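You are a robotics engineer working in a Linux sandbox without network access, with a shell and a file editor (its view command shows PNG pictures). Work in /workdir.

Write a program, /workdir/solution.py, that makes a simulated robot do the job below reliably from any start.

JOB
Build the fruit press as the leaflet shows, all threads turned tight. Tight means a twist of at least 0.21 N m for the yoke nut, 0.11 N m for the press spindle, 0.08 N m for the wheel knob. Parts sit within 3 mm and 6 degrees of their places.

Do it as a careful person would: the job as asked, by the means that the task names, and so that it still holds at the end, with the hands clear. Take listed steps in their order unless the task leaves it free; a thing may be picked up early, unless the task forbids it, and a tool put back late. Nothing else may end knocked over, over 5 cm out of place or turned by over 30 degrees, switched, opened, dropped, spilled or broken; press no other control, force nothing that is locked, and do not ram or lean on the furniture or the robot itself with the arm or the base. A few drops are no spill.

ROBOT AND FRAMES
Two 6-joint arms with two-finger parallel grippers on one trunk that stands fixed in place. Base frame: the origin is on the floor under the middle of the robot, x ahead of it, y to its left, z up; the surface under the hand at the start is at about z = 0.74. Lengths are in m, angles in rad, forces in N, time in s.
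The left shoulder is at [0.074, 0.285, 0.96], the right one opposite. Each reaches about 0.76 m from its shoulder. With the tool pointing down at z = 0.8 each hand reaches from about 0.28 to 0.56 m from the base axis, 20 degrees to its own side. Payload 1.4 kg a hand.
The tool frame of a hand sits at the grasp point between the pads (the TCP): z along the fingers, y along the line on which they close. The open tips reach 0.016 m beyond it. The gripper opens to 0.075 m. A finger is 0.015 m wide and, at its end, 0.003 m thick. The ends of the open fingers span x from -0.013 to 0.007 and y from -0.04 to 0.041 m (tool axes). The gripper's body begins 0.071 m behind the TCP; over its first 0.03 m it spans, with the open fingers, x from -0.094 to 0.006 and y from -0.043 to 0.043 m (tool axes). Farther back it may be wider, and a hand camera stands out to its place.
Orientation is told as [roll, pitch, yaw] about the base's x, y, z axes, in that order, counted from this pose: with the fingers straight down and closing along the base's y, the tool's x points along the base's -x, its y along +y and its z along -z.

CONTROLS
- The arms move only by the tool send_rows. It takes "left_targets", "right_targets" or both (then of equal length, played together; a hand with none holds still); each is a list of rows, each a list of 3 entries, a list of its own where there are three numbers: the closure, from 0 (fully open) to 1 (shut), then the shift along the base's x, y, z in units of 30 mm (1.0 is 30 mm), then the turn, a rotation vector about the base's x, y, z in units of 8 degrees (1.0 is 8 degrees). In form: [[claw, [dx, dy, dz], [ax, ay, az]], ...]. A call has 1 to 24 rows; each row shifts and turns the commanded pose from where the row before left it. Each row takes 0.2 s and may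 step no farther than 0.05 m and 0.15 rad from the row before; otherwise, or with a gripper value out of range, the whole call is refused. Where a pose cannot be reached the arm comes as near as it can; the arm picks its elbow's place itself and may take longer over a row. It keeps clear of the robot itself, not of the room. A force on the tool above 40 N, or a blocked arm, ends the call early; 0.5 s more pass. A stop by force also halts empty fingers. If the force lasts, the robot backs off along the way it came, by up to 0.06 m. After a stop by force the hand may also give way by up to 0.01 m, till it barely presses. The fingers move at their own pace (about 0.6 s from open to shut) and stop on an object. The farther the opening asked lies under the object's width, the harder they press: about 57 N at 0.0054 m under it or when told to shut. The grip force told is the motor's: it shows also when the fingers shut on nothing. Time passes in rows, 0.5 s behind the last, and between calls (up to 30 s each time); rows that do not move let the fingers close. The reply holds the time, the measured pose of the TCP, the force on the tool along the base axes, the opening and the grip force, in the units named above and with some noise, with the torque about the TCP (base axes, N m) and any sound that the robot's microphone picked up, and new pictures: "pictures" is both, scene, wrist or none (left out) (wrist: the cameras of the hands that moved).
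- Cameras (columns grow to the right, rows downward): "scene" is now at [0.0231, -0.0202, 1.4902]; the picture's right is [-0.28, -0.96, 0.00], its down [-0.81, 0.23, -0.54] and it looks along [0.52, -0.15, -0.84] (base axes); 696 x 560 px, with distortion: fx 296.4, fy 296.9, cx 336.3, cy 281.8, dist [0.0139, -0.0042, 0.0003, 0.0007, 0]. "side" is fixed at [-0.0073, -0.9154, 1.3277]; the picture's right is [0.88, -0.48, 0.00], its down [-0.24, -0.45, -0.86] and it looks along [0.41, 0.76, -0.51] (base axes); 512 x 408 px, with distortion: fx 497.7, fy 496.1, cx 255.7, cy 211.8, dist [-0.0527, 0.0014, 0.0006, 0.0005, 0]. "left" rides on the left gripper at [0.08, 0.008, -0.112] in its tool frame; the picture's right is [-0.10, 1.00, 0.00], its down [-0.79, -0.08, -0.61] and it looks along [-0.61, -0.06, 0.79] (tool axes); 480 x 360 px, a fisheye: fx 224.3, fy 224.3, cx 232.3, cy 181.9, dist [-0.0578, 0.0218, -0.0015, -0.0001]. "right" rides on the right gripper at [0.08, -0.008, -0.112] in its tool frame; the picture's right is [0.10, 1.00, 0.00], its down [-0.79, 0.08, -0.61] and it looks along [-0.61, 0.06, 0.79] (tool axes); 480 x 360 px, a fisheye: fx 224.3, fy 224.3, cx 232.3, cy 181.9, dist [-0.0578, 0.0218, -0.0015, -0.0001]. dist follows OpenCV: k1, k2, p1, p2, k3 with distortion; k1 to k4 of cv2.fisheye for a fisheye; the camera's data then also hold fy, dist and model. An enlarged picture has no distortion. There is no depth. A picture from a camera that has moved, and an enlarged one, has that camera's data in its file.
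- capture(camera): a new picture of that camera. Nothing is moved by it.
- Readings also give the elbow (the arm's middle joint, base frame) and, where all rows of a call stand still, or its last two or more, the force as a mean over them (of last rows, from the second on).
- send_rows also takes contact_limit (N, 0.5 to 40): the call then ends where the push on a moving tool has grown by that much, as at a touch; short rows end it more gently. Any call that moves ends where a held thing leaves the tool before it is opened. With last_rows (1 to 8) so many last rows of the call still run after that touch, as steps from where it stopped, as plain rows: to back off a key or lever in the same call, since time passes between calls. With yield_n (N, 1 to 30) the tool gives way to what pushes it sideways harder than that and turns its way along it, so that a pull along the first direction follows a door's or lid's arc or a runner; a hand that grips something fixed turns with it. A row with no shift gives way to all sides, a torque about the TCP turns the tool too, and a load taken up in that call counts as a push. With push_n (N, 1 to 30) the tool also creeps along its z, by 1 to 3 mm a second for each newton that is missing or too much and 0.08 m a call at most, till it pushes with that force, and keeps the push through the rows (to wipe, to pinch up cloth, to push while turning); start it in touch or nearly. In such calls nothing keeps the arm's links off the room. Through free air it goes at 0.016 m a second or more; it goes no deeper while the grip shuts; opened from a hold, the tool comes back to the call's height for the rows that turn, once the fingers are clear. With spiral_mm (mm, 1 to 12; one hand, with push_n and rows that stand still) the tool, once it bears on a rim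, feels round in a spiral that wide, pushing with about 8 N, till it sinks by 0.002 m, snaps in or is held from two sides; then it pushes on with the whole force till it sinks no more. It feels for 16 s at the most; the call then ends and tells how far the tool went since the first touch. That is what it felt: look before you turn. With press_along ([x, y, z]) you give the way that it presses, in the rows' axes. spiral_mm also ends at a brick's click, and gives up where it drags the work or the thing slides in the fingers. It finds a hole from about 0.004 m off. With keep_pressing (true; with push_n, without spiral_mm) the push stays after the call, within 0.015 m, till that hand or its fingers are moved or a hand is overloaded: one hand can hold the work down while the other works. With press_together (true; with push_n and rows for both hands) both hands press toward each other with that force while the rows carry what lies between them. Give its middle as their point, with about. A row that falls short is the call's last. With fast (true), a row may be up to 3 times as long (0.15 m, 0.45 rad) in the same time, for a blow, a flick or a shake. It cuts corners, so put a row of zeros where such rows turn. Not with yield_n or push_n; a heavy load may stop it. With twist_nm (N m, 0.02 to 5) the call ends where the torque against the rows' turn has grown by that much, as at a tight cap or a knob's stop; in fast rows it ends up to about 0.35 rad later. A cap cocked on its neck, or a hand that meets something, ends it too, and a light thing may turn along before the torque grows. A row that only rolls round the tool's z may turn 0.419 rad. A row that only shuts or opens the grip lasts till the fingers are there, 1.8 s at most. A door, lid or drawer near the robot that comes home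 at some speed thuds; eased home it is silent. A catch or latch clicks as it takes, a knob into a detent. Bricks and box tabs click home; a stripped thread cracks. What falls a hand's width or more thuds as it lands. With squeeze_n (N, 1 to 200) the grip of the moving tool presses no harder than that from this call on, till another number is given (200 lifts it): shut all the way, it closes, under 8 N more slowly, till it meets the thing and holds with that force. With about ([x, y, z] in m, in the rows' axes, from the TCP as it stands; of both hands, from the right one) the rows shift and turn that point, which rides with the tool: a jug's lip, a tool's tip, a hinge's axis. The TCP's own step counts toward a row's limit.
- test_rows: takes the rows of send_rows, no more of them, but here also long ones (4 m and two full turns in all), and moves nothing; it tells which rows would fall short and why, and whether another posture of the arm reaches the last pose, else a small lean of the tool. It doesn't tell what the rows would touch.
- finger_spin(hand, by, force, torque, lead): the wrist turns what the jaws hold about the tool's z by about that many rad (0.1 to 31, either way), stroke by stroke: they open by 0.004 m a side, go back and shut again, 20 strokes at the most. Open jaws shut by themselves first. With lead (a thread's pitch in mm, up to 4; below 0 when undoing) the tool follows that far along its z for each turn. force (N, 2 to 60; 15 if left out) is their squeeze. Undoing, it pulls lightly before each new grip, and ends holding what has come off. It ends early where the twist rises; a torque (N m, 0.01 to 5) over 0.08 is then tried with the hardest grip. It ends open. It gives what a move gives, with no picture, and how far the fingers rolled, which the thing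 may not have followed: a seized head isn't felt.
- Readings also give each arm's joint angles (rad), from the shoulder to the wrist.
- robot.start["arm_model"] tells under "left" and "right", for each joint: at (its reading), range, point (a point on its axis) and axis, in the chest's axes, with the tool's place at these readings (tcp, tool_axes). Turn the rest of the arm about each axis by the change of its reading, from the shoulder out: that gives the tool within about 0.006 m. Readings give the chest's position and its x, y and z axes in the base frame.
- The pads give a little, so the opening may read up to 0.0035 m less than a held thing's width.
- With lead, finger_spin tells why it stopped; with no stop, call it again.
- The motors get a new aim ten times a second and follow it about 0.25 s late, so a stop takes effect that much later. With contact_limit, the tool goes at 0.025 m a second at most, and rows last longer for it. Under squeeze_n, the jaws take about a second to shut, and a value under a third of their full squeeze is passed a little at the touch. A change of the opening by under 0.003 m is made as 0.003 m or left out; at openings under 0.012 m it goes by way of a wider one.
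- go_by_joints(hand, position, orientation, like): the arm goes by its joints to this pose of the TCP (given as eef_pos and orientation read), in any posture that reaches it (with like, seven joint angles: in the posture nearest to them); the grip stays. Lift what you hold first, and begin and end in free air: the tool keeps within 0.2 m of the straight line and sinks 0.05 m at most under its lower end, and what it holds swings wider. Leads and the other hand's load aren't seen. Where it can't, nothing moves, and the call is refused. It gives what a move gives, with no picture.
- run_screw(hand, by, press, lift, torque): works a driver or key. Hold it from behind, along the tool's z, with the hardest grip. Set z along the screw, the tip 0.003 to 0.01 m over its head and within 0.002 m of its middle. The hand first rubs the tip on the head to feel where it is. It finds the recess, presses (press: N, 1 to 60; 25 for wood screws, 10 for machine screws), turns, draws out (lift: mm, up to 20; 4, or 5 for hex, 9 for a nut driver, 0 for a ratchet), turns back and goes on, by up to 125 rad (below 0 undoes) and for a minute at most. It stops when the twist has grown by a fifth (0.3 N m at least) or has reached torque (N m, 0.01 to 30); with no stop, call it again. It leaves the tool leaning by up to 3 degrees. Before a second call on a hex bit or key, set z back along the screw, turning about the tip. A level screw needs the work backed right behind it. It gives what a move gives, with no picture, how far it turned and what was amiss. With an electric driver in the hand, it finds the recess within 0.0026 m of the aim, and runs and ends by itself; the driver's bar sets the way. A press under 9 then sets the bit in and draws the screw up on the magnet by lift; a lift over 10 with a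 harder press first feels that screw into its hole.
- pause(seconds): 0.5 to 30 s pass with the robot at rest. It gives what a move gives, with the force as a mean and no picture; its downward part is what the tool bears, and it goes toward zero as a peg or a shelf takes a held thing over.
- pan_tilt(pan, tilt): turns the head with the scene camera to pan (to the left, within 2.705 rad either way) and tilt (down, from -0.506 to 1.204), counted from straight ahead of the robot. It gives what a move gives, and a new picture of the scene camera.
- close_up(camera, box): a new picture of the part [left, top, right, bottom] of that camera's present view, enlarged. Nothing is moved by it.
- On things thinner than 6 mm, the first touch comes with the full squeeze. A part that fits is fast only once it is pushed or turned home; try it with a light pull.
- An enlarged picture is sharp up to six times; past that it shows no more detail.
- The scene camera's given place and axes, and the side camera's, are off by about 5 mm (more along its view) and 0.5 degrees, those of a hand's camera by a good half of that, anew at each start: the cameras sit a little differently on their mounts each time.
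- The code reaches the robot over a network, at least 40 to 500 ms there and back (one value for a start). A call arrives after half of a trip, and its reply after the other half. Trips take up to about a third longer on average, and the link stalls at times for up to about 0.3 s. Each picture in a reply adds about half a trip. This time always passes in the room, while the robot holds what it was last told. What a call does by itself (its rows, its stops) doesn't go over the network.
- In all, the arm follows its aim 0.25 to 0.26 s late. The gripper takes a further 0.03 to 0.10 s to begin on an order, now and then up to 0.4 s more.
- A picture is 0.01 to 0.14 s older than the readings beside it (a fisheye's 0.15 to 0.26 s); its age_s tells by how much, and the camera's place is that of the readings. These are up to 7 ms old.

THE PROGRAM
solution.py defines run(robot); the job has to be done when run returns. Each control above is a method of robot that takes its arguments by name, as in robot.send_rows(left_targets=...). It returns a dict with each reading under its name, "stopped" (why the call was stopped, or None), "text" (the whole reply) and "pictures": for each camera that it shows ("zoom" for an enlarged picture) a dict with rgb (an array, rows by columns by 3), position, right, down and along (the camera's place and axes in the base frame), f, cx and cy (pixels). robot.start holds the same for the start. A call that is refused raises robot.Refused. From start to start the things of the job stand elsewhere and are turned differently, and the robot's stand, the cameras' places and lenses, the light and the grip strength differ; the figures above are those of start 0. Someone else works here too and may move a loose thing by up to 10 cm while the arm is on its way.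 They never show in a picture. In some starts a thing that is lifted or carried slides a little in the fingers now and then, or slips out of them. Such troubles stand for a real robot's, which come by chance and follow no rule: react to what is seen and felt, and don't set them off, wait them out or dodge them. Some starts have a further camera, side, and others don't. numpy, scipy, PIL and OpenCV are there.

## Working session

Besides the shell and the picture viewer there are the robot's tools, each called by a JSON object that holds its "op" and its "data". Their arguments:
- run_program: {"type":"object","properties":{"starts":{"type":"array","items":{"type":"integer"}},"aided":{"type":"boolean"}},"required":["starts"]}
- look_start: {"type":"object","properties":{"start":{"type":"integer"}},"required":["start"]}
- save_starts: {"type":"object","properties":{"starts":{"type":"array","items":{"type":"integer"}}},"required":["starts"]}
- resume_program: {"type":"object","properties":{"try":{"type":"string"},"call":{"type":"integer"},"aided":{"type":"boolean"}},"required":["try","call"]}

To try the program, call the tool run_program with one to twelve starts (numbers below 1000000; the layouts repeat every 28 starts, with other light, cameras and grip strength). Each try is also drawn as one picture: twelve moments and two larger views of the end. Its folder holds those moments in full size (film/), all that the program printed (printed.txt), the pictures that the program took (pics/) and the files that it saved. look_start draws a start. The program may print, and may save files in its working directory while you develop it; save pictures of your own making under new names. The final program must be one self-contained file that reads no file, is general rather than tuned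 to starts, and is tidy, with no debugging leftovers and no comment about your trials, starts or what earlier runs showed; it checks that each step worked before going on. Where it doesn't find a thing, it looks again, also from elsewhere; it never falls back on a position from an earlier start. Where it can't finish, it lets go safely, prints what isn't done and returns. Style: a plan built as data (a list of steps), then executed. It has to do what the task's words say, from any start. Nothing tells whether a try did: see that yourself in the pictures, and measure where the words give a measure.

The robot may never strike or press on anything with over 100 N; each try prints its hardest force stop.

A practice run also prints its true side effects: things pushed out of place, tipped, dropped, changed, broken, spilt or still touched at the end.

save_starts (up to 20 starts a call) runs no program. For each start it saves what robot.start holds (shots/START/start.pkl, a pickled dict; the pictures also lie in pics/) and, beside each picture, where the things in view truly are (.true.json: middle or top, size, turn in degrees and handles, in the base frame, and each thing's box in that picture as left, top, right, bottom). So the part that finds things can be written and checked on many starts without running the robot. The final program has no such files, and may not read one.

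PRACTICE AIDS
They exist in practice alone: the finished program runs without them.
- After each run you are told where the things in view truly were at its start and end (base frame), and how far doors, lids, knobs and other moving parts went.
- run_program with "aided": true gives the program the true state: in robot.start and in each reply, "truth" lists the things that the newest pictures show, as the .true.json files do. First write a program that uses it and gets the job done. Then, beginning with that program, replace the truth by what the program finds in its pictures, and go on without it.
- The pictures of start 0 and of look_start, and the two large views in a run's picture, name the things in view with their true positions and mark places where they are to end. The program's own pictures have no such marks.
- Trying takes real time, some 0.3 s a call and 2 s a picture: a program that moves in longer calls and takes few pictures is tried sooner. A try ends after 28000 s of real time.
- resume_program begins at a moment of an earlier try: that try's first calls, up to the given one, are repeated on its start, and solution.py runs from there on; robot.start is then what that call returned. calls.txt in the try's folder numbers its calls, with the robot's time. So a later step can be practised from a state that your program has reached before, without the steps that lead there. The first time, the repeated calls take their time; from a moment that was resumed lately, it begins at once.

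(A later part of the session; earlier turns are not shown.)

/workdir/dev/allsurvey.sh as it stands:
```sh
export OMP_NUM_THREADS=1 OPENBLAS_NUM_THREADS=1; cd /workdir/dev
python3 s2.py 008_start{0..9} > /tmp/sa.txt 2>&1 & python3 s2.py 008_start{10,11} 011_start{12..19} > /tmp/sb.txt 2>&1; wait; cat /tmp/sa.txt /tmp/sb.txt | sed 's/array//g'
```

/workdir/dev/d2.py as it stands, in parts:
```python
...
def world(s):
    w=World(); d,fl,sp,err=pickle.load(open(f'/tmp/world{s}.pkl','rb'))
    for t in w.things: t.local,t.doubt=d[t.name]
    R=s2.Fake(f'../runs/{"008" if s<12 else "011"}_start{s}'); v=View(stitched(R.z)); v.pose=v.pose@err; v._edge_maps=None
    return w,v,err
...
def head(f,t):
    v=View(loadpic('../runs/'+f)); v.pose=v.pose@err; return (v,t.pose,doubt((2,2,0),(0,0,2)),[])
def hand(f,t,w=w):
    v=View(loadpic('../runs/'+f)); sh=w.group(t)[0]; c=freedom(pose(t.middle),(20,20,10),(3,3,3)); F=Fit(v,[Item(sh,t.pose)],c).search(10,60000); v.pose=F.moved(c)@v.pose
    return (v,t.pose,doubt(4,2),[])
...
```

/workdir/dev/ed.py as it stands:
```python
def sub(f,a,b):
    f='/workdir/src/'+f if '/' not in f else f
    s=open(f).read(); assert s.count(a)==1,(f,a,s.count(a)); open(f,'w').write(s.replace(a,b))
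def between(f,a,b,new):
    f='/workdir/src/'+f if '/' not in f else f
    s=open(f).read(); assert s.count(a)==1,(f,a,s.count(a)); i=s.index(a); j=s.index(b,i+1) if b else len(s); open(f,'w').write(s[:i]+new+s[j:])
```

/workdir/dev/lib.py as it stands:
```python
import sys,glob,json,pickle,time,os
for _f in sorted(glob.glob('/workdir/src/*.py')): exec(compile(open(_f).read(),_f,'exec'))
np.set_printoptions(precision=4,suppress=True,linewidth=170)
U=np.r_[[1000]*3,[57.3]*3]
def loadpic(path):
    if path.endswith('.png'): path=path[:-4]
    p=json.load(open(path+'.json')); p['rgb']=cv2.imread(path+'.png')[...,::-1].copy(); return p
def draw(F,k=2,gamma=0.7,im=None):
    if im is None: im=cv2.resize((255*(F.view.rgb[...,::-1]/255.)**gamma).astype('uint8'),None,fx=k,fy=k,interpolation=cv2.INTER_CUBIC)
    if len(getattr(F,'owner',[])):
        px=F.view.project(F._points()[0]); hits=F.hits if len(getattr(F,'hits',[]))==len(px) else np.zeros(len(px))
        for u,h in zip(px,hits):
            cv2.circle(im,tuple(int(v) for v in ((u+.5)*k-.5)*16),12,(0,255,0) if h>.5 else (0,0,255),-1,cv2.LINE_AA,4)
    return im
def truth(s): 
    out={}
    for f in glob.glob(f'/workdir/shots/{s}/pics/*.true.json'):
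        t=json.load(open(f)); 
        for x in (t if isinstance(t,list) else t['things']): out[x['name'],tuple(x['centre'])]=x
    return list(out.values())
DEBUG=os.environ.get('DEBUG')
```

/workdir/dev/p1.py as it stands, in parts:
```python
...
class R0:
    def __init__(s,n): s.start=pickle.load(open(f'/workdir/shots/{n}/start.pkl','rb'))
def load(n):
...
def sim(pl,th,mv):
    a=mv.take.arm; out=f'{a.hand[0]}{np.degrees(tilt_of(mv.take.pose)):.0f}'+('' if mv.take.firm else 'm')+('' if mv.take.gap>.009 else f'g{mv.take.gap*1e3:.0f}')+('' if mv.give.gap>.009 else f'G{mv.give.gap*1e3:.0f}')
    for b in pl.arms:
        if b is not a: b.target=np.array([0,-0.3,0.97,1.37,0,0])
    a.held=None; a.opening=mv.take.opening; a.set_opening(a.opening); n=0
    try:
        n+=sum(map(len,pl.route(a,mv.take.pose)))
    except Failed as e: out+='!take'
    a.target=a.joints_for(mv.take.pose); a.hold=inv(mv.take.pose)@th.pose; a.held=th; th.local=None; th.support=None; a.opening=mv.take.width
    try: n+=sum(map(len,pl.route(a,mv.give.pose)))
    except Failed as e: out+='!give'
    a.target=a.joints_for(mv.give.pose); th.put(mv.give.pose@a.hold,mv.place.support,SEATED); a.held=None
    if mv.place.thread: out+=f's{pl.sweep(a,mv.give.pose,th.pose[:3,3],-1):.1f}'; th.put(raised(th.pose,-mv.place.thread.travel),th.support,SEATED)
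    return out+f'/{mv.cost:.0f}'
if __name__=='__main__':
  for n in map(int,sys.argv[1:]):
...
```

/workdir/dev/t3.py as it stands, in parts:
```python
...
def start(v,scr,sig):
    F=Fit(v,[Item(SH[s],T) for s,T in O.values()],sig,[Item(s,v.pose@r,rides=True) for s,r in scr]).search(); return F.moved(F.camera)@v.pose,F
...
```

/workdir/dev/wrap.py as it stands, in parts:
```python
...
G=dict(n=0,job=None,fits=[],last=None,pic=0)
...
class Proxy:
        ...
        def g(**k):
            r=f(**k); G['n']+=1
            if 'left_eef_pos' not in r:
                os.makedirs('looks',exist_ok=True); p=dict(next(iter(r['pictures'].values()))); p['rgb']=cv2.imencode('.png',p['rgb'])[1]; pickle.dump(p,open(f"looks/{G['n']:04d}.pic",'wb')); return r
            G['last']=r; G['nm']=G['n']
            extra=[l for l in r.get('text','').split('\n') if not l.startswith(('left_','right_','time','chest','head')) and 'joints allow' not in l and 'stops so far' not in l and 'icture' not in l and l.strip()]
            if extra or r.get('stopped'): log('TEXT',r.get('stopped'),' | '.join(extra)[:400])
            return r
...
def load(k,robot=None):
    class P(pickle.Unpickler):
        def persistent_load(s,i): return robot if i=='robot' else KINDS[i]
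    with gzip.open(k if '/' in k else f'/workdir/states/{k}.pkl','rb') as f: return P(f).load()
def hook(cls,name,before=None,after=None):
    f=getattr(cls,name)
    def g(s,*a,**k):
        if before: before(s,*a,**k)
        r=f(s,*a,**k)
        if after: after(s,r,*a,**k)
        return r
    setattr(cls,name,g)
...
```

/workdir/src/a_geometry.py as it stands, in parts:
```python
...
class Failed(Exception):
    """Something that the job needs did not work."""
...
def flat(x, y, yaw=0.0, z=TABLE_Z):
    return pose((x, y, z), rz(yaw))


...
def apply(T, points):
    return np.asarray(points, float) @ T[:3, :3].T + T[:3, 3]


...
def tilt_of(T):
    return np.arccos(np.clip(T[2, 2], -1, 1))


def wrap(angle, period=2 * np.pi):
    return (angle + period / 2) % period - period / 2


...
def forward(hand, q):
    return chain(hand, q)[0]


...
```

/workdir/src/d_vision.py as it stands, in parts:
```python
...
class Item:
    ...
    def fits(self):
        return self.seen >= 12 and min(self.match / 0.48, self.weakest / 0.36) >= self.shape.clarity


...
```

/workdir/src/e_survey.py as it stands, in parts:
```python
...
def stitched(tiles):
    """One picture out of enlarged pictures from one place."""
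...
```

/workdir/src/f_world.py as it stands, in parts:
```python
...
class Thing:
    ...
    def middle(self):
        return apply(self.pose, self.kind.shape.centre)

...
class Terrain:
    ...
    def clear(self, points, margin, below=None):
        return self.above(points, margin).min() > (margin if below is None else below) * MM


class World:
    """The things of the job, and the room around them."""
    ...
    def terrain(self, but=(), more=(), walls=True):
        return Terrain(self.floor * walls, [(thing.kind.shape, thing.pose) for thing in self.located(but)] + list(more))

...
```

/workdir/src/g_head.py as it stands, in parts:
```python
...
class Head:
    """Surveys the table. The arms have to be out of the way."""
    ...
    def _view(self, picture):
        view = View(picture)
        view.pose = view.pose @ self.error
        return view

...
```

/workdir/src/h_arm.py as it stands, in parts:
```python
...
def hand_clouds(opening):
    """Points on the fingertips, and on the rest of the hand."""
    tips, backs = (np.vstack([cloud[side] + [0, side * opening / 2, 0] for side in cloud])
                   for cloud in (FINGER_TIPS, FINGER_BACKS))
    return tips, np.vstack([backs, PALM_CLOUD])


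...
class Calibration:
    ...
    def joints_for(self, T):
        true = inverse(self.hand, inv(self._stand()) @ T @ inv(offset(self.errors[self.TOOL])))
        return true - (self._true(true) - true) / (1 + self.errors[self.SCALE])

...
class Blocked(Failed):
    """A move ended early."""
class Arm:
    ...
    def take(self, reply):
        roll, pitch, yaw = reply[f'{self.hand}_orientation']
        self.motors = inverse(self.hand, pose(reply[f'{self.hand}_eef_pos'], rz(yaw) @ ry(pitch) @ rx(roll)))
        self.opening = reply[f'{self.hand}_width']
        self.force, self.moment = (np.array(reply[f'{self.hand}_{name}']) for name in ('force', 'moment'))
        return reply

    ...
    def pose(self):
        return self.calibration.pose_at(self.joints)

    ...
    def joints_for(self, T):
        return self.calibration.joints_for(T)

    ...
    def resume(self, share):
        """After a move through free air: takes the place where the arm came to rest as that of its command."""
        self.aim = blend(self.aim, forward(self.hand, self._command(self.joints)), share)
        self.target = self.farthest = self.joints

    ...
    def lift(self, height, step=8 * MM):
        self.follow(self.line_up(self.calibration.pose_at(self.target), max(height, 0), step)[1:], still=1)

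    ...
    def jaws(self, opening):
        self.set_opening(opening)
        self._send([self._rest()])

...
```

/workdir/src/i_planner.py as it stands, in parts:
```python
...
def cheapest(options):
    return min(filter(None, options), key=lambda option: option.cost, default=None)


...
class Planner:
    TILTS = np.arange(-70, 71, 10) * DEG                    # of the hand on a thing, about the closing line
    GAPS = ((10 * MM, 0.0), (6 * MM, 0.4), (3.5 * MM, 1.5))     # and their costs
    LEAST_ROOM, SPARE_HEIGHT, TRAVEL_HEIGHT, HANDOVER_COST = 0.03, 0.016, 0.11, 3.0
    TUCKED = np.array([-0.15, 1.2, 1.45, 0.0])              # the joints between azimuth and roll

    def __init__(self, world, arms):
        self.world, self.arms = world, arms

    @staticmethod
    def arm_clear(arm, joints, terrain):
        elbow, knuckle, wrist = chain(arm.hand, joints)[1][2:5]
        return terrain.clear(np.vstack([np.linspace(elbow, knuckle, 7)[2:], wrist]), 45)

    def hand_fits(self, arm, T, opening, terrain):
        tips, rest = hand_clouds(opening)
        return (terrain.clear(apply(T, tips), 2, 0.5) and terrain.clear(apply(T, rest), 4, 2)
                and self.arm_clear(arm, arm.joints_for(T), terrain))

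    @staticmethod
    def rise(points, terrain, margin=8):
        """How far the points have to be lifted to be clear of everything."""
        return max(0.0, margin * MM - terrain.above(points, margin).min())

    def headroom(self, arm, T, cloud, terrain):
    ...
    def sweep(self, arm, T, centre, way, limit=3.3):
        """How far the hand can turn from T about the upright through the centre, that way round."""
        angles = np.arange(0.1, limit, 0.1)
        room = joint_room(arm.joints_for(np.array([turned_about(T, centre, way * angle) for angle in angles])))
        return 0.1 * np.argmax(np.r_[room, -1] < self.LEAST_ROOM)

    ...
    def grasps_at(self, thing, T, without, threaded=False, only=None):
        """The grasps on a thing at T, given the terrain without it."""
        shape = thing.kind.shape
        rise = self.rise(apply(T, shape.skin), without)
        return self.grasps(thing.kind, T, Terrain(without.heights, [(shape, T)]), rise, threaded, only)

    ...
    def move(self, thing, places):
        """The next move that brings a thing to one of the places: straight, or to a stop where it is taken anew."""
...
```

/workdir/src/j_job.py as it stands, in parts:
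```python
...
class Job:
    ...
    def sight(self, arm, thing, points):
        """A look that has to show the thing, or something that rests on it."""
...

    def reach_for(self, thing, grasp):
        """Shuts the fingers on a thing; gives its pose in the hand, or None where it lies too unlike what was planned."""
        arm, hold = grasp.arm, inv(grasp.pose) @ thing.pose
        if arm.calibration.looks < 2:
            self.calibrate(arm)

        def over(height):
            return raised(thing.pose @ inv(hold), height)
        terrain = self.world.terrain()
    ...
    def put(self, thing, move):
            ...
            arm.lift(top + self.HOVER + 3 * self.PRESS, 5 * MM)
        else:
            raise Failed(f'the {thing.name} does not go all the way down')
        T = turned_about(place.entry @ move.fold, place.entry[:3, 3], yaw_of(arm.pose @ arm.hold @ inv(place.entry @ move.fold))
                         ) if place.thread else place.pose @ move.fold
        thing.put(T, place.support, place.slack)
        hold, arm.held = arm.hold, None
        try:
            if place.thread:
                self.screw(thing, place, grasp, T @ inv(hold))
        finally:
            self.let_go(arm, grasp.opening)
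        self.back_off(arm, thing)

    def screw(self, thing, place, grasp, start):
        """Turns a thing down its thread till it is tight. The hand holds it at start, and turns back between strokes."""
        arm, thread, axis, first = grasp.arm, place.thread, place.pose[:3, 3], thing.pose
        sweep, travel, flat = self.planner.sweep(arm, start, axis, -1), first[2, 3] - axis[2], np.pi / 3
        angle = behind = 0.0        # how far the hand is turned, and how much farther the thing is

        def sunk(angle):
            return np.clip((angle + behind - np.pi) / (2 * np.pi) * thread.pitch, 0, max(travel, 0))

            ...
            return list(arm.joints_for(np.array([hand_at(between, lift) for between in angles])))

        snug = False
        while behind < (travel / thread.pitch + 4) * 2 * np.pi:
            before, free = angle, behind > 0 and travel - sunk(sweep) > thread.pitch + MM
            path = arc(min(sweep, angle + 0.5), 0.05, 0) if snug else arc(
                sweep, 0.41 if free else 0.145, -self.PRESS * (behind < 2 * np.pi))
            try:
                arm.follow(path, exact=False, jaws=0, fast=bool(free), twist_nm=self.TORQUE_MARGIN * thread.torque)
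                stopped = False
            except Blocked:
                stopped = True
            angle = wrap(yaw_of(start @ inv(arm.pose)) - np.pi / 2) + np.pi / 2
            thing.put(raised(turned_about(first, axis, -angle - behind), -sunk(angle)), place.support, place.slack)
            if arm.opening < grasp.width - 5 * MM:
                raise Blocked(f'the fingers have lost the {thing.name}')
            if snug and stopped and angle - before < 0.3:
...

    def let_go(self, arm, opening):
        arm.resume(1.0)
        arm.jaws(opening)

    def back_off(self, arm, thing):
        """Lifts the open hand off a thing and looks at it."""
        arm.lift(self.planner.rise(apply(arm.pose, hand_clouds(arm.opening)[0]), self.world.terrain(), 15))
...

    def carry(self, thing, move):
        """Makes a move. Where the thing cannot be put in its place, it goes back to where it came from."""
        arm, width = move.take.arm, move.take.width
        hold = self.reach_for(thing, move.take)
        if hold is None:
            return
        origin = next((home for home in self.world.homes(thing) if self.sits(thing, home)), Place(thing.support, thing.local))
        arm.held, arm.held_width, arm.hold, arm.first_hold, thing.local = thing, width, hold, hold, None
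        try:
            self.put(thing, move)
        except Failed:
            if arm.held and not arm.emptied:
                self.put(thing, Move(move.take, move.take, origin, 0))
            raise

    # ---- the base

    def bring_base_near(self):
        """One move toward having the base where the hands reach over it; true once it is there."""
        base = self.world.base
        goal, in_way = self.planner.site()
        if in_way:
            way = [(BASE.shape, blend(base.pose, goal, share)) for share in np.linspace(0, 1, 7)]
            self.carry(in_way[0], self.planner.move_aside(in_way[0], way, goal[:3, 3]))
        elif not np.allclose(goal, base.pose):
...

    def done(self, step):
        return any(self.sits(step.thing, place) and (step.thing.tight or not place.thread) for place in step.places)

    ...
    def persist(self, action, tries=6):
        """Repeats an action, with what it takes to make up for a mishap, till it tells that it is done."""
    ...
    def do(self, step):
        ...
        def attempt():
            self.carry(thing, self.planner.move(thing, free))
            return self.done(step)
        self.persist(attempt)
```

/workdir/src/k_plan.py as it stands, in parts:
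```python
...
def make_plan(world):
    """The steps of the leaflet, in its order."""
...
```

```bash
cd /workdir/dev; cat > s2.py <<'EOF'
from wrap import *
class Fake:
    def __init__(s,d):
        s.full=loadpic(sorted(glob.glob(d+'/pics/*_scene.png'))[-1]); s.z=[p for p in map(loadpic,sorted(glob.glob(d+'/pics/*zoom.png'))) if p['position'][2]>1.4]; s.i=0; s.boxes=[]
    def capture(s,camera): return {'pictures':{'scene':s.full}}
def survey(d):
    R=Fake(d); w=World(); H=Head(R,w)
    def enl(whole,points): H.v=H._view(stitched(R.z)); return H.v
    H.enlarged=enl; fits=[]; f0=w.fit; w.fit=lambda *a,**k:(fits.append(f0(*a,**k)),fits[-1])[1]
    H.survey(); del w.fit; return w,H,fits[-1],R
def topmap(w,k=2):
    T=w.terrain(); im=cv2.applyColorMap(np.clip(np.sqrt(T.heights/800.)*255,0,255).astype('uint8'),cv2.COLORMAP_JET)
    im[(np.kron(w.spare>0,np.ones((5,5)))>0)&(T.heights==0)]=(200,200,200)
    return im[::-1,::-1][::k,::k].copy()
def dumpw(w,s):
    class P(pickle.Pickler):
        def persistent_id(s,o): return o.name if isinstance(o,Kind) else None
    for t in w.things: t.sighting=None
    os.makedirs('/workdir/worlds',exist_ok=True)
    with gzip.open(f'/workdir/worlds/{s}.pkl','wb',1) as f: P(f).dump(w)
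if __name__=='__main__':
  for d in sys.argv[1:]:
    t0=time.time(); w,H,F,R=survey('../runs/'+d); s=int(d.split('start')[1]); errs=[]
    names={'press base':w.base,'sieve base':w.sieve,'top hoop':w.hoop,'press block':w.block,'thrust cap':w.cap,'press yoke':w.yoke}
    for t in truth(s%28):
        th=names.get(t['name'])
        if th and th.located: errs.append(np.round((th.middle[:2]-t['centre'][:2])*1000).astype(int).tolist())
    print(s,round(time.time()-t0),'missing',[t.name for t in w.things if not t.located],' '.join(f'{t.name.split()[-1][:4]}{t.sighting.match*100:.0f}' for t in w.things[:13] if t.sighting),'err',np.abs(errs-np.mean(errs,0)).max().round())
    cv2.imwrite(f'../v/s{s}.png',draw(F,1)); cv2.imwrite(f'../v/m{s}.png',topmap(w,3)); dumpw(w,s)
EOF
cat > p2.py <<'EOF'
# the whole job on a perfect kinematic robot, without pictures
import wrap
from wrap import *
wrap.log=lambda *a:None; wrap.save=lambda *a,**k:None
OUT=[]; S=dict(width=None,rows=0,turn=0)
class R0:
    def __init__(s,n): s.start=pickle.load(open(f'/workdir/shots/{n}/start.pkl','rb'))
def send(a,rows,**k):
    S['rows']+=len(rows)+5; a.motors=a.target-a.play*a.sides
    a.opening=max((1-a.closure)*WIDEST,S['width'] if a.closure==1 else 0)
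    if 'twist_nm' in k:
        S['turn']+=1
        if S['turn']>3:
            if S['turn']>4: a.target=S['t']; a.motors=a.target-a.play*a.sides
            else: a.target=(S['t']+a.target)/2; a.motors=a.target-a.play*a.sides
            S['t']=a.target; raise Blocked('twist')
    S['t']=a.target
Arm._send=send
class Seen: fits=True
def look(j,arm,wanted=(),points=None):
    arm.calibration.looks+=1
    for t in j.world.things: t.sighting=Seen; t.doubt=np.minimum(t.doubt,.01) if t.doubt is not None else None
Job.look=look
def rf(j,t,g): S['width']=g.width; S['turn']=0
hook(Job,'reach_for',rf)
def bc(j,th,mv):
    a=mv.take.arm; OUT.append((th.name.split()[-1][:5]+':' if th.kind is not STAVE else '')+f'{a.hand[0]}{np.degrees(tilt_of(mv.take.pose)):.0f}'+('' if mv.take.firm else 'm')+('' if mv.take.gap>.009 else f'g{mv.take.gap*1e3:.0f}')+('' if mv.give.gap>.009 else f'G{mv.give.gap*1e3:.0f}')+(f's{j.planner.sweep(a,mv.give.pose,mv.place.pose[:3,3],-1):.1f}' if mv.place.thread else '')+('>' if mv.place.support in (None,j.world.rack,j.world.holder) else ''))
hook(Job,'carry',bc)
hook(Job,'pull',lambda j,g,s:OUT.append(f'pull{norm(s)*1e3:.0f}{g.arm.hand[0]}'))
def rec(j,m): raise m
Job.recover=rec
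def make(n):
    w=load(f'/workdir/worlds/{n}.pkl'); job=G['job']=Job(R0(n)); job.world=job.planner.world=job.head.world=w
    for t,xy in {12:{w.wheel:(0.2,0.55)}}.get(n,{}).items():
        if not t.located: t.put(flat(*xy),None,ON_TABLE)
    for a in job.arms: a.target=a.farthest=job.PARKED[a.hand].copy(); a.motors=a.target.copy(); a.parked=True; a.aim=forward(a.hand,a.motors); a.opening=.07
    return job
def whole(job):
    job.persist(job.bring_base_near,12)
    for st in make_plan(job.world): job.do(st)
if __name__=='__main__':
  for n in map(int,sys.argv[1:]):
    t0=time.time(); OUT.clear(); S['rows']=0; job=make(n)
    try: whole(job)
    except Failed as e: OUT.append('FAILED '+str(e)+' @'+'<'.join(f.name for f in traceback.extract_tb(e.__traceback__)[::-1] if f.name!='g')[:40])
    print(n,' '.join(OUT),f"[{S['rows']*.2:.0f}s {time.time()-t0:.0f}cpu]",flush=True)
EOF
cat > allplan.sh <<'EOF'
export OMP_NUM_THREADS=1 OPENBLAS_NUM_THREADS=1; cd /workdir/dev
python3 p2.py {0..9} > /tmp/pa.txt 2>&1 & python3 p2.py {10..19} > /tmp/pb.txt 2>&1; wait; cat /tmp/pa.txt /tmp/pb.txt
EOF
bash allsurvey.sh | cut -c1-175; export OMP_NUM_THREADS=1 OPENBLAS_NUM_THREADS=1; python3 p2.py 0
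```

```text
0 7 missing [] base87 rack85 siev72 hoop85 bloc92 yoke91 hold87 whee81 cap94 nut78 nut77 knob89 spin52 err 10.0
1 7 missing ['thrust cap'] base87 rack82 siev76 hoop81 bloc93 yoke94 hold88 whee79 nut71 nut71 knob89 spin51 err 11.0
2 6 missing [] base89 rack77 siev78 hoop86 bloc92 yoke94 hold92 whee79 cap91 nut87 nut75 knob90 spin55 err 11.0
3 6 missing [] base86 rack86 siev69 hoop86 bloc92 yoke92 hold86 whee81 cap90 nut82 nut81 knob80 spin55 err 10.0
4 7 missing [] base88 rack86 siev76 hoop87 bloc92 yoke94 hold89 whee80 cap93 nut84 nut82 knob88 spin49 err 11.0
5 6 missing [] base87 rack83 siev82 hoop81 bloc89 yoke93 hold87 whee80 cap87 nut78 nut70 knob77 spin45 err 10.0
6 6 missing [] base88 rack85 siev76 hoop84 bloc93 yoke91 hold86 whee79 cap91 nut73 nut72 knob90 spin48 err 10.0
7 5 missing ['thrust cap', 'second nut', 'knob'] base89 rack85 siev79 hoop86 bloc92 yoke91 hold89 whee82 nut79 spin51 err 10.0
8 6 missing [] base88 rack84 siev78 hoop86 bloc92 yoke94 hold95 whee82 cap92 nut80 nut72 knob87 spin59 err 10.0
9 6 missing [] base87 rack79 siev84 hoop85 bloc90 yoke94 hold90 whee81 cap88 nut83 nut79 knob85 spin49 err 10.0
10 7 missing [] base87 rack85 siev76 hoop84 bloc90 yoke93 hold90 whee80 cap83 nut80 nut73 knob87 spin47 err 10.0
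11 6 missing [] base88 rack86 siev77 hoop85 bloc92 yoke91 hold88 whee80 cap94 nut84 nut84 knob89 spin50 err 11.0
12 9 missing ['hand wheel'] base87 rack88 siev79 hoop82 bloc89 yoke90 hold90 cap92 nut79 nut77 knob90 spin50 err 8.0
13 9 missing [] base88 rack84 siev81 hoop87 bloc91 yoke93 hold88 whee79 cap91 nut83 nut75 knob87 spin46 err 10.0
14 8 missing [] base85 rack87 siev69 hoop86 bloc93 yoke92 hold90 whee78 cap88 nut79 nut76 knob90 spin53 err 10.0
15 9 missing [] base86 rack84 siev80 hoop83 bloc91 yoke92 hold89 whee80 cap90 nut74 nut78 knob87 spin48 err 10.0
16 8 missing [] base88 rack87 siev75 hoop84 bloc92 yoke91 hold85 whee83 cap91 nut87 nut84 knob89 spin47 err 11.0
17 9 missing [] base87 rack84 siev77 hoop81 bloc91 yoke92 hold90 whee81 cap87 nut79 nut77 knob87 spin52 err 10.0
18 8 missing [] base87 rack85 siev79 hoop77 bloc90 yoke92 hold89 whee81 cap91 nut76 nut72 knob88 spin56 err 10.0
19 8 missing [] base88 rack85 siev73 hoop87 bloc92 yoke95 hold86 whee84 cap91 nut80 nut74 knob90 spin55 err 11.0Traceback (most recent call last):
  File "/workdir/dev/p2.py", line 44, in <module>
    try: whole(job)
         ~~~~~^^^^^
  File "/workdir/dev/p2.py", line 39, in whole
    job.persist(job.bring_base_near,12)
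    ~~~~~~~~~~~^^^^^^^^^^^^^^^^^^^^^^^^
  File "/workdir/src/j_job.py", line 328, in persist
    if action():
       ~~~~~~^^
  File "/workdir/src/j_job.py", line 271, in bring_base_near
    self.carry(in_way[0], self.planner.move_aside(in_way[0], way, goal[:3, 3]))
    ~~~~~~~~~~^^^^^^^^^^^^^^^^^^^^^^^^^^^^^^^^^^^^^^^^^^^^^^^^^^^^^^^^^^^^^^^^^
  File "/workdir/dev/wrap.py", line 41, in g
    r=f(s,*a,**k)
  File "/workdir/dev/wrap.py", line 40, in g
    if before: before(s,*a,**k)
               ~~~~~~^^^^^^^^^^
  File "/workdir/dev/wrap.py", line 68, in bcarry
    def bcarry(j,thing,m): log('CARRY',thing.name,m.take.arm.hand,f'tilt {np.degrees(tilt_of(m.take.pose)):.0f}/{np.degrees(tilt_of(m.give.pose)):.0f} gaps {m.take.gap*1e3:.0f}/{m.give.gap*1e3:.0f} cost {m.cost:.1f} to',m.place.support.name if m.place.support else 'table',fmt(m.place.local[:3,3]*1e3,0)); save('carry')
                                                                                                                                                                                                                                                                                                                  ~~~~^^^^^^^^^
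  File "/workdir/dev/wrap.py", line 29, in save
    os.makedirs('/workdir/states',exist_ok=True); k=key(G['last'])
                                                    ~~~^^^^^^^^^^^
  File "/workdir/dev/wrap.py", line 23, in key
    def key(r): return hashlib.md5(repr([r['time'],list(r['left_eef_pos']),list(r['right_eef_pos'])]).encode()).hexdigest()[:12]
                                         ~^^^^^^^^
TypeError: 'NoneType' object is not subscriptable
```

```bash
cd /workdir/dev; sed -i 's/^wrap.log=.*/W=sys.modules["wrap"]; W.log=lambda *a:None; W.save=lambda *a,**k:None/; s/^import wrap$//' p2.py; sed -i 's/for t,xy in {12:/for t,xy in {7:{w.cap:(0.385,0.098),w.nuts[1]:(0.363,0.033),w.knob:(0.352,-0.03)},1:{w.cap:(0.21,-0.287)},12:/' p2.py; bash allplan.sh 2>&1 | cut -c1-420
```

```text
0 cap:r0> knob:r10> pull120r sieve:r0 r0 r0 r0 r10 r10 r10 r10 r10 r10G6 r20 hoop:l50 block:r10 cap:r0 yoke:r0 nut:r0s3.2 nut:r10s3.2 nut:r10s3.2 nut:r10s3.2 nut:r10s3.2 nut:r10s3.2 FAILED too many attempts @persist<do<whole<<module> [944s 22cpu]
1 pull20r sieve:r0 r0 r0 r0 r10 r10 r10 r10 r10 r10G6 r20 hoop:l40 block:r10 cap:r10g6 yoke:r0 nut:r0s3.2 nut:r10s3.2 nut:r10s3.2 nut:r10s3.2 nut:r10s3.2 nut:r10s3.2 FAILED too many attempts @persist<do<whole<<module> [916s 20cpu]
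2 pull30r sieve:r0 r0 r0 r0 r0G6 r10 r20 r10 r0m> r10G6 r0> r20 r40 hoop:l30 block:r10 cap:r0 yoke:r0 nut:r30s3.0 nut:r10s3.2 nut:r10s3.2 nut:r10s3.2 nut:r10s3.2 nut:r10s3.2 FAILED too many attempts @persist<do<whole<<module> [945s 22cpu]
3 cap:r0> nut:r0> nut:r20> pull160r sieve:l10 r0 r0 r0 r10 r20 r0 r10 r10 r10 r10G6 hoop:l50 block:r20 cap:r0 yoke:r0m> yoke:r10 nut:r0s3.2 nut:r10s3.2 nut:r10s3.2 nut:r10s3.2 nut:r10s3.2 nut:r10s3.2 FAILED too many attempts @persist<do<whole<<module> [1017s 25cpu]
4 nut:r0> nut:r0> knob:r0> pull170r sieve:l0 r20 r0 r0 r20 r0 r10 r10 r0 r10 r10G6 hoop:l40 block:r20 cap:r0 yoke:r10 nut:r0s3.2 nut:r10s3.2 nut:r10s3.2 nut:r10s3.2 nut:r10s3.2 nut:r10s3.2 FAILED too many attempts @persist<do<whole<<module> [983s 22cpu]
5 sieve:r0 r0 r0 r0 r10 r10 r10 r0 r10G6 r10 r20 hoop:r0 block:r10 cap:r0 yoke:r0 nut:r0s3.2 nut:r10s3.2 nut:r10s3.2 nut:r10s3.2 nut:r10s3.2 nut:r10s3.2 FAILED too many attempts @persist<do<whole<<module> [863s 17cpu]
6 knob:r0> pull70r sieve:r0 r0 r0 r0 r10 r10 r10 r10G6 r0 r20 r20 hoop:l40 block:r10 cap:r20 yoke:r0m> yoke:r0 nut:l30s1.7 nut:r10s3.2 nut:r10s3.2 nut:r10s3.2 nut:r10s3.2 nut:r10s3.2 FAILED too many attempts @persist<do<whole<<module> [952s 23cpu]
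7 knob:r0> pull110r sieve:l0 r10 r0 r10 r10 r0 r0 r10G6 r10 r20 r20 hoop:l40 block:r20 cap:r10 yoke:r10 nut:r10s3.1 nut:r10s3.1 nut:r10s3.1 nut:r10s3.1 nut:r10s3.1 nut:r10s3.1 FAILED too many attempts @persist<do<whole<<module> [928s 22cpu]
8 sieve:r0 r0 r0 r0 r10 r10 r10 r0 r10 r10G6 r20 hoop:l40 block:r10 cap:r0 yoke:r0g6 nut:l0> nut:r0s3.2 nut:r10s3.2 nut:r10s3.2 nut:r10s3.2 nut:r10s3.2 FAILED too many attempts @persist<do<whole<<module> [855s 18cpu]
9 sieve:r0 r0 r0 r0 r10 r10 r10 r10 r10g6 r10G6 r20 hoop:r30 block:r10 cap:r0 yoke:r0 nut:r30s3.0 nut:r10s3.2 nut:r10s3.2 nut:r10s3.2 nut:r10s3.2 nut:r10s3.2 FAILED too many attempts @persist<do<whole<<module> [835s 18cpu]
10 knob:r0> pull90r sieve:l10 r10 r0 r0 r10 r0 r10 r10 r10 r10G6 r10> r20 hoop:l30 block:r10 cap:r0 yoke:r0 nut:r0s3.2 nut:r10s3.2 nut:r10s3.2 nut:r10s3.2 nut:r10s3.2 nut:r10s3.2 FAILED too many attempts @persist<do<whole<<module> [950s 22cpu]
11 cap:r0> nut:r0> knob:r0G6> pull210r FAILED there is no way to bring the sieve to its place @move<attempt<persist<rec<persist<do<whol [138s 6cpu]
12 cap:l0> nut:l0> pull170l FAILED the left arm finds no clear way @route<travel<reach_for<pull<bring_base_n [71s 4cpu]
13 cap:r0> nut:l0> knob:r0> pull170r sieve:l0 r0 r0 r10 r10 r10 r0 r10 r10 r10G6 r20 hoop:l50 block:r30 cap:r0 yoke:r10 nut:r0s3.2 nut:r10s3.2 nut:r10s3.2 nut:r10s3.2 nut:r10s3.2 nut:r10s3.2 FAILED too many attempts @persist<do<whole<<module> [997s 25cpu]
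14 pull50r sieve:r0 r0 r0 r0 r10 r10 r10 r0 r0 r10G6 r20 hoop:r30 block:r10 cap:r0 yoke:r0m> yoke:r0 nut:r0s3.2 nut:r10s3.2 nut:r10s3.2 nut:r10s3.2 nut:r10s3.2 nut:r10s3.2 FAILED too many attempts @persist<do<whole<<module> [909s 18cpu]
15 cap:r0> nut:r0> pull90r sieve:r0 r10 r0 r0 r10 r0 r10 r10 r10 r10G6 r20 hoop:l20 block:r10 cap:r0 yoke:r0g6 nut:r0s3.2 nut:r10s3.2 nut:r10s3.2 nut:r10s3.2 nut:r10s3.2 nut:r10s3.2 FAILED too many attempts @persist<do<whole<<module> [927s 21cpu]
16 cap:r0> nut:r10> pull180r sieve:l0 r0 r0 r0 r10 r10 r10 r10 r10 r10G6 r20 hoop:l50 block:r30 cap:r0 yoke:r0 nut:r0s3.2 nut:r10s3.2 nut:r10s3.2 nut:r10s3.2 nut:r10s3.2 nut:r10s3.2 FAILED too many attempts @persist<do<whole<<module> [952s 21cpu]
17 knob:r0> pull80r sieve:r10 r0 r0 r0 r10 r10 r0 r10 r10 r10G6 r20 hoop:l10 block:r10 cap:r0 yoke:r0 nut:r0s3.2 nut:r10s3.2 nut:r10s3.2 nut:r10s3.2 nut:r10s3.2 nut:r10s3.2 FAILED too many attempts @persist<do<whole<<module> [920s 19cpu]
18 nut:r0> pull70r sieve:r0 r0 r0 r0 r10 r10 r10 r0 r0 r10G6 r20 hoop:l30 block:r20 cap:r0 yoke:r0 nut:r0s3.2 nut:r10s3.2 nut:r10s3.2 nut:r10s3.2 nut:r10s3.2 nut:r10s3.2 FAILED too many attempts @persist<do<whole<<module> [929s 20cpu]
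19 pull70r sieve:r0 r0 r0 r0 r10 r10 r10 r0 r10G6 r10 r20 hoop:l40 block:r10 cap:r0 yoke:r0 nut:r0s3.2 nut:r10s3.2 nut:r10s3.2 nut:r10s3.2 nut:r10s3.2 nut:r10s3.2 FAILED too many attempts @persist<do<whole<<module> [910s 20cpu]
```

```bash
cd /workdir; awk -F'[][]' '$2>=72 && $2<=80' runs/018_start2/log.txt | grep LOOK | cut -c1-200; cat runs/01[78]_*/log.txt runs/028*/log.txt | grep LOOK | grep -o "[a-z0-9]*:[0-9]*/[0-9]*/[0-9]*(" | tr -d '(' | awk -F'[:/]' '{k=$1; if (k ~ /^[0-9]+$/) k="stave"; n[k]++; m[k]=m[k]" "$3"/"$4} END{for(k in n) print k,n[k],m[k]}' | python3 -c "
import sys,numpy as np
for l in sys.stdin:
    k,n,*v=l.split(); a=np.array([list(map(int,x.split('/'))) for x in v]); print(k,n,'match',np.percentile(a[:,0],[0,5,25,50]),'weak',np.percentile(a[:,1],[0,5,25,50]))"
```

```text
[72]  LOOK r corr (0.2 0.0 -0.3) (-0.1 -0.0 0.0) sieve:2164/68/64(-0.1 -0.5 -0.1) base:1460/79/74(-0.2 -0.5 0.0) 10:241/77/76(-0.1 -0.4 -0.2) 0.4s
[76]  LOOK r corr (0.1 1.1 -0.7) (0.3 -0.5 0.2) rack:322/88/87 yoke:225/79/76 block:178/88/80 holder:143/83/79 0.2s
[77]  LOOK r corr (-0.5 0.3 0.3) (0.2 -0.0 0.0) rack:478/79/75(-0.3 -0.4 0.0) 9:266/66/20(-0.4 -0.3 0.0) yoke:337/89/82 8:238/54/52 0.2s
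[78]  LOOK r corr (-0.1 0.0 0.0) (0.0 -0.0 0.0) rack:479/78/75(-0.0 0.0 0.0) 9:174/76/15(0.0 0.0 0.0) yoke:337/89/82 8:238/63/59 0.2s
[79]  LOOK r corr (0.1 -0.3 -0.1) (-0.1 -0.0 0.0) rack:323/87/87(-0.1 0.4 0.0) 9:97/81/35(0.0 0.3 0.0) yoke:225/79/77 block:178/87/78 0.2s
sieve 33 match [ 5.   6.2 74.  78. ] weak [ 2.   3.2 67.  74. ]
spindle 15 match [35.  55.3 66.  68. ] weak [32.  50.9 61.5 62. ]
yoke 23 match [64.  65.6 83.  87. ] weak [50.  53.7 78.5 84. ]
cap 13 match [66.  67.8 72.  79. ] weak [49.  56.8 64.  68. ]
wheel 12 match [64. 64. 64. 65.] weak [59. 59. 60. 60.]
block 7 match [79.  79.6 83.  85. ] weak [73.  74.8 79.5 81. ]
nut 19 match [39.  39.9 45.  62. ] weak [36.  36.9 39.5 54. ]
base 142 match [64. 67. 74. 77.] weak [48.   61.   65.25 72.  ]
holder 3 match [77.  77.2 78.  79. ] weak [70.  70.4 72.  74. ]
hoop 2 match [82.   82.05 82.25 82.5 ] weak [77.   77.25 78.25 79.5 ]
knob 8 match [38.   38.   38.75 48.5 ] weak [31.   31.35 35.   45.5 ]
stave 35 match [43.  52.7 64.  74. ] weak [10.  14.7 36.  57. ]
rack 23 match [46.  66.1 78.5 80. ] weak [ 4.  21.8 65.5 76. ]
```

```bash
cd /workdir/dev; cat > e_.py <<'EOF'
from ed import *
between('j_job.py',"        try:\n            if place.thread:","    def screw(self","""        if place.thread:
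            self.tighten(thing, place, grasp, T @ inv(hold))
        else:
            self.let_go(thing, grasp)

    def tighten(self, thing, place, grasp, start):
        try:
            self.screw(thing, place, grasp, start)
        finally:
            self.let_go(thing, grasp)

""")
between('j_job.py',"    def let_go(self","    def carry(self",'''    def let_go(self, thing, grasp):
        """Opens the hand, lifts it off the thing and looks at that."""
        arm = grasp.arm
        arm.resume(1.0)
        arm.jaws(grasp.opening)
        arm.lift(self.planner.rise(apply(arm.pose, hand_clouds(arm.opening)[0]), self.world.terrain(), 15))
        self.sight(arm, thing, apply(thing.pose, thing.kind.shape.skin[::5]))

''')
sub('j_job.py',"""        self.let_go(arm, grasp.opening)
        self.back_off(arm, base)""","        self.let_go(base, grasp)")
sub('j_job.py',"""            self.carry(thing, self.planner.move(thing, free))
""","""            started = [place for place in free if self.on_thread(thing, place)]
            if started:
                self.go_on_screwing(thing, started[0])
            else:
                self.carry(thing, self.planner.move(thing, free))
""")
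sub('j_job.py',"""    def done(self, step):""","""    @staticmethod
    def on_thread(thing, place):
        if not (place.thread and thing.support is place.support):
            return False
        off = inv(place.local) @ thing.local
        return norm(off[:2, 3]) < 4 * MM and off[2, 3] < place.thread.travel + 2 * MM

    def done(self, step):""")
sub('j_job.py',"""    # ---- the base
""","""    def go_on_screwing(self, thing, place):
        grasp = self.planner.turning_grasp(thing)
        hold = self.reach_for(thing, grasp)
        if hold is not None:
            self.tighten(thing, place, grasp, thing.pose @ inv(hold))

    # ---- the base
""")
sub('i_planner.py',"""    @staticmethod
    def pair(""","""    def turning_grasp(self, thing):
        grasp = cheapest(self.grasps_at(thing, thing.pose, self.world.terrain([thing]), True).values())
        if not grasp:
            raise Failed(f'no hand gets at the {thing.name}')
        return grasp

    @staticmethod
    def pair(""")
sub('/workdir/dev/p2.py',"""        S['turn']+=1
        if S['turn']>3:
            if S['turn']>4:""","""        th,pl=S['screw']; S['turn']+=th.pose[2,3]-pl.pose[2,3]<.0004
        if S['turn']>0:
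            if S['turn']>1:""")
sub('/workdir/dev/p2.py',"hook(Job,'reach_for',rf)","hook(Job,'reach_for',rf); hook(Job,'screw',lambda j,t,p,*a:S.update(screw=(t,p)))")
EOF
python3 e_.py; grep -n "clarity" ../src/*.py; bash allplan.sh 2>&1 | sed 's/sieve:.* hoop:/.. hoop:/' | cut -c1-300; cd ..; python3 - <<'EOF'
import cv2,numpy as np
a=cv2.imread('runs/011_start12/pics/009_scene.png'); b=cv2.imread('v/m12.png'); c=cv2.imread('v/m11.png'); d=cv2.imread('runs/008_start11/pics/000_scene.png')
f=lambda i:cv2.resize(i,(696,464)) if i.shape[0]!=560 else i
cv2.imwrite('v/a.jpg',np.vstack([np.hstack([a,d]),np.hstack([f(b),f(c)])]))
EOF
```

```text
../src/b_solids.py:143:    """A rigid union of solids. Its origin is the middle of its foot; clarity is below 1 where its edges show badly."""
../src/b_solids.py:145:    def __init__(self, solids, clarity=1.0):
../src/b_solids.py:146:        self.solids, self.clarity = solids, clarity
../src/d_vision.py:121:        return self.seen >= 12 and min(self.match / 0.48, self.weakest / 0.36) >= self.shape.clarity
0 cap:r0> knob:r10> pull120r .. hoop:l50 block:r10 cap:r0 yoke:r0 nut:r0s3.2 nut:l30s1.8 spind:r20s2.3 wheel:l40 knob:r10g6s2.7 [1305s 22cpu]
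1 pull20r .. hoop:l40 block:r10 cap:r10g6 yoke:r0 nut:r0s3.2 nut:r0s3.2 spind:r10s2.7 wheel:l0> wheel:r10 knob:r10s2.8 [1220s 21cpu]
2 pull30r .. hoop:l30 block:r10 cap:r0 yoke:r0 nut:r30s3.0 nut:r0s3.2 spind:r10s2.7 wheel:l0> wheel:r10 knob:r10s2.9 [1250s 25cpu]
3 cap:r0> nut:r0> nut:r20> pull160r .. hoop:l50 block:r20 cap:r0 yoke:r0m> yoke:r10 nut:r0s3.2 nut:r20s2.4 spind:r10s2.1 wheel:l20 knob:r10s2.7 [1307s 32cpu]
4 nut:r0> nut:r0> knob:r0> pull170r .. hoop:l40 block:r20 cap:r0 yoke:r10 nut:r0s3.2 nut:r10s2.8 spind:r20s2.3 wheel:l20 knob:r10s2.4 [1279s 28cpu]
5 .. hoop:r0 block:r10 cap:r0 yoke:r0 nut:r0s3.2 nut:r10s3.1 spind:r10s2.5 wheel:l20> wheel:r10 knob:r10s2.9 [1174s 19cpu]
6 knob:r0> pull70r .. hoop:l40 block:r10 cap:r20 yoke:r0m> yoke:r0 nut:l30s1.7 nut:r0s3.2 spind:r10s2.6 wheel:l0> wheel:r10 knob:r10s2.9 [1332s 24cpu]
7 knob:r0> pull110r .. hoop:l40 block:r20 cap:r10 yoke:r10 nut:r10s3.1 nut:l20s2.1 spind:r20s2.0 wheel:l30 knob:r20s2.1 [1222s 22cpu]
8 .. hoop:l40 block:r10 cap:r0 yoke:r0g6 nut:l0> nut:r0s3.2 nut:r10s2.8 spind:r10s2.4 wheel:l20> wheel:r10 knob:r10s2.5 [1226s 20cpu]
9 .. hoop:r30 block:r10 cap:r0 yoke:r0 nut:r30s3.0 nut:r10s2.8 spind:r10s2.4 wheel:l0> wheel:r10 knob:r10s2.9 [1157s 19cpu]
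10 knob:r0> pull90r .. hoop:l30 block:r10 cap:r0 yoke:r0 nut:r0s3.2 nut:r10s2.5 spind:r10s2.2 wheel:l30 knob:r10s2.9 [1241s 22cpu]
11 cap:r0> nut:r0> knob:r0G6> pull210r FAILED there is no way to bring the sieve to its place @move<attempt<persist<rec<persist<do<whol [138s 6cpu]
12 cap:l0> nut:l0> pull170l FAILED the left arm finds no clear way @route<travel<reach_for<pull<bring_base_n [71s 4cpu]
13 cap:r0> nut:l0> knob:r0> pull170r .. hoop:l50 block:r30 cap:r0 yoke:r10 nut:r0s3.2 FAILED no hand gets at the second nut @move<attempt<persist<rec<persist<do<whol [816s 21cpu]
14 pull50r .. hoop:r30 block:r10 cap:r0 yoke:r0m> yoke:r0 nut:r0s3.2 nut:r10s3.0 spind:r10s2.4 wheel:l0> wheel:r10 knob:r10s2.9 [1215s 22cpu]
15 cap:r0> nut:r0> pull90r .. hoop:l20 block:r10 cap:r0 yoke:r0g6 nut:r0s3.2 nut:l20s1.9 spind:r10s2.2 wheel:l30 knob:r10s2.9 [1283s 25cpu]
16 cap:r0> nut:r10> pull180r .. hoop:l50 block:r30 cap:r0 yoke:r0 nut:r0s3.2 nut:r10s3.0 spind:r10s2.4 wheel:l40 knob:r20s2.5 [1225s 26cpu]
17 knob:r0> pull80r .. hoop:l10 block:r10 cap:r0 yoke:r0 nut:r0s3.2 nut:r10s2.7 spind:r10s2.3 wheel:l40 knob:r10s2.9 FAILED the right arm finds no clear way @route<travel<reach_for<carry<attempt<per [1069s 20cpu]
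18 nut:r0> pull70r .. hoop:l30 block:r20 cap:r0 yoke:r0 nut:r0s3.2 nut:r10s2.8 spind:r10s2.4 wheel:l0> wheel:r10 knob:r10s2.7 [1244s 21cpu]
19 pull70r .. hoop:l40 block:r10 cap:r0 yoke:r0 nut:r0s3.2 nut:r0s3.2 spind:r20s2.4 wheel:l0> wheel:r10 knob:r10s3.0 [1198s 21cpu]
```

View /workdir/v/a.jpg

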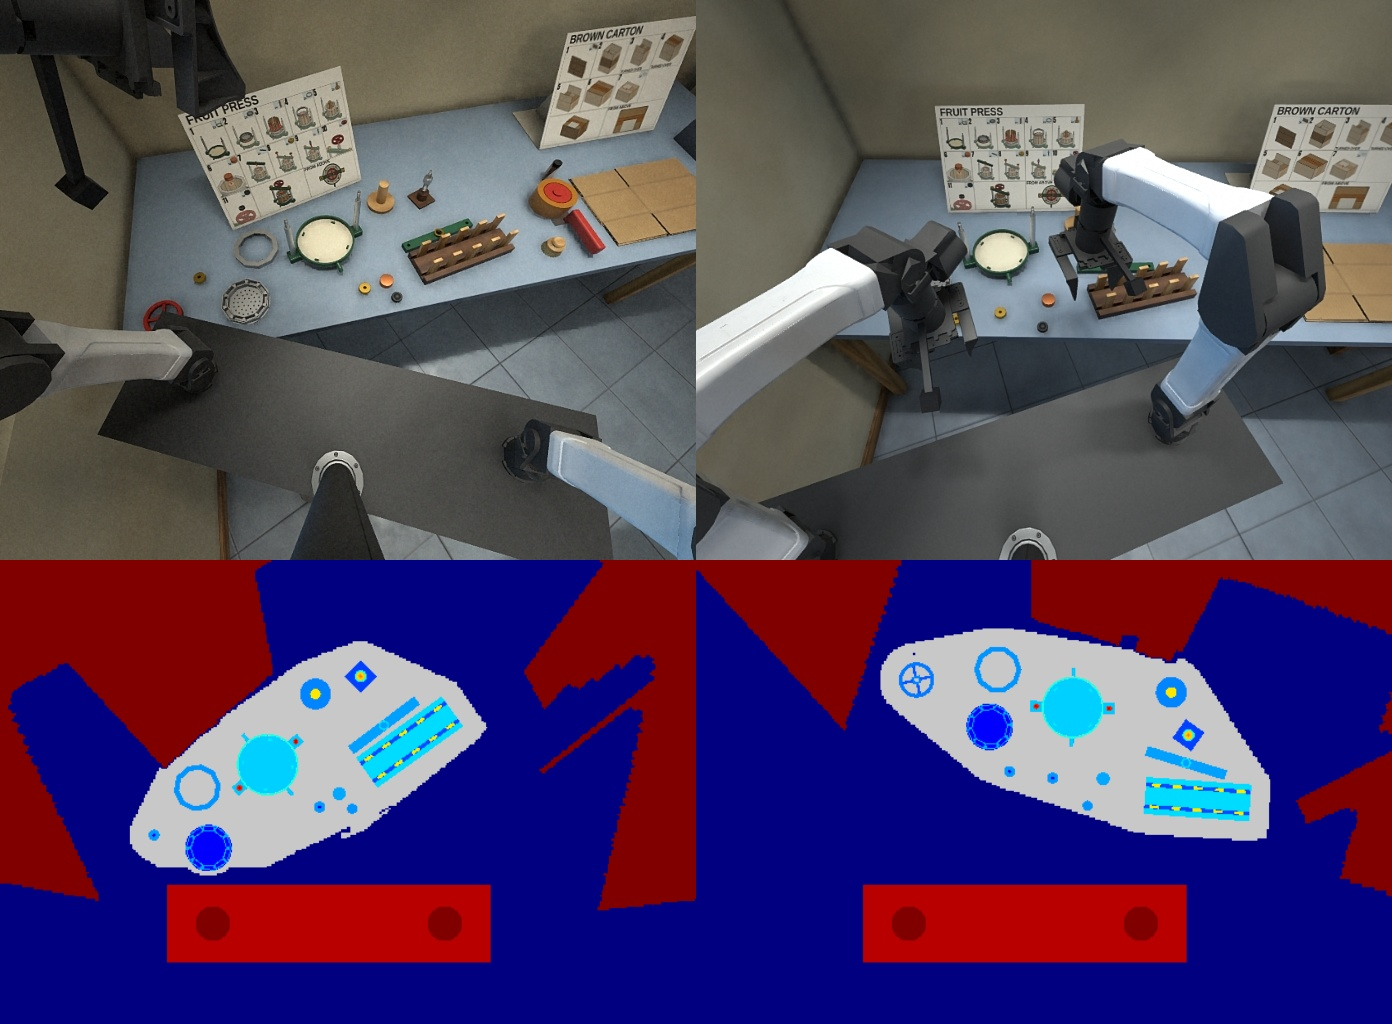

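```bash
cd /workdir/dev; export OMP_NUM_THREADS=1 OPENBLAS_NUM_THREADS=1; cat > tmpq.py <<'EOF'
from p2 import *
from s2 import topmap
ims=[]
for n in map(int,sys.argv[1:]):
    job=make(n); w=job.world
    try: whole(job)
    except Failed as e:
        print(n,e); tb=e.__traceback__
        while tb.tb_next: tb=tb.tb_next
        L=tb.tb_frame.f_locals
        if 'T' in L: T=L['T']; arm=L['arm']; print('T',T[:3,3],np.degrees(tilt_of(T)),arm.joints_for(T),'from',arm.target,'up',L['up'] and len(L['up']),'down',L['down'] and len(L['down']))
        if 'takes' in L:
            th=L['thing']; print(th.pose[:3,3],[norm(th.pose[:2,3]-SHOULDER[h][:2]).round(3) for h in HANDS],'base',w.base.pose[:3,3])
            print('takes',[(g.arm.hand[0],round(np.degrees(tilt_of(g.pose))),round(g.cost,1)) for g in L['takes'].values()]); print('ends',[(g.arm.hand[0],round(np.degrees(tilt_of(g.pose))),round(g.cost,1)) for g in L['ends']])
            print('stops',len(L.get('stops',[])))
    ims.append(topmap(w,2)[50:500,100:800])
cv2.imwrite('../v/a.jpg',np.vstack([np.hstack(ims[:2]),np.hstack(ims[2:])]))
EOF
python3 tmpq.py 11 12 13 17 2>&1 | cut -c1-300
```

```text
11 there is no way to bring the sieve to its place
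[0.5693 0.0911 0.74  ] [np.float64(0.55), np.float64(0.642)] base [ 0.4148 -0.1723  0.74  ]
takes [('l', 10, np.float64(0.8)), ('l', 0, np.float64(0.9)), ('l', 0, np.float64(0.9)), ('l', 10, np.float64(0.9)), ('l', 10, np.float64(1.0)), ('l', 10, np.float64(1.2))]
ends [('r', 0, np.float64(0.6)), ('r', 0, np.float64(0.6)), ('r', 10, np.float64(0.7)), ('r', 10, np.float64(0.8)), ('r', 10, np.float64(0.9)), ('r', 10, np.float64(0.9))]
stops 13
12 the left arm finds no clear way
T [0.411  0.1094 0.804 ] 0.0 [-0.5349  0.7976  1.4213  0.9226 -0.     -0.3468] from [ 0.3842  0.5778  1.8928  0.671  -0.     -0.1224] up 5 down 5
13 no hand gets at the second nut
[0.7829 0.2235 0.74  ] [np.float64(0.727), np.float64(0.892)] base [ 0.4212 -0.1138  0.74  ]
takes []
ends [('l', 20, np.float64(3.4)), ('l', 30, np.float64(3.4)), ('l', 40, np.float64(4.2)), ('l', 50, np.float64(5.5)), ('l', 60, np.float64(7.1)), ('r', 20, np.float64(2.6)), ('r', 30, np.float64(3.0)), ('r', 40, np.float64(4.0)), ('r', 10, np.float64(5.9)), ('r', 50, np.float64(5.4)), ('r', 60, np.f
stops 0
17 the right arm finds no clear way
T [ 0.3056 -0.2022  0.8176] 10.00000000000005 [0.4331 0.1778 2.3044 0.6293 0.172  1.3969] from [ 0.   -0.3   0.97  1.37 -0.    0.  ] up 3 down 4
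```

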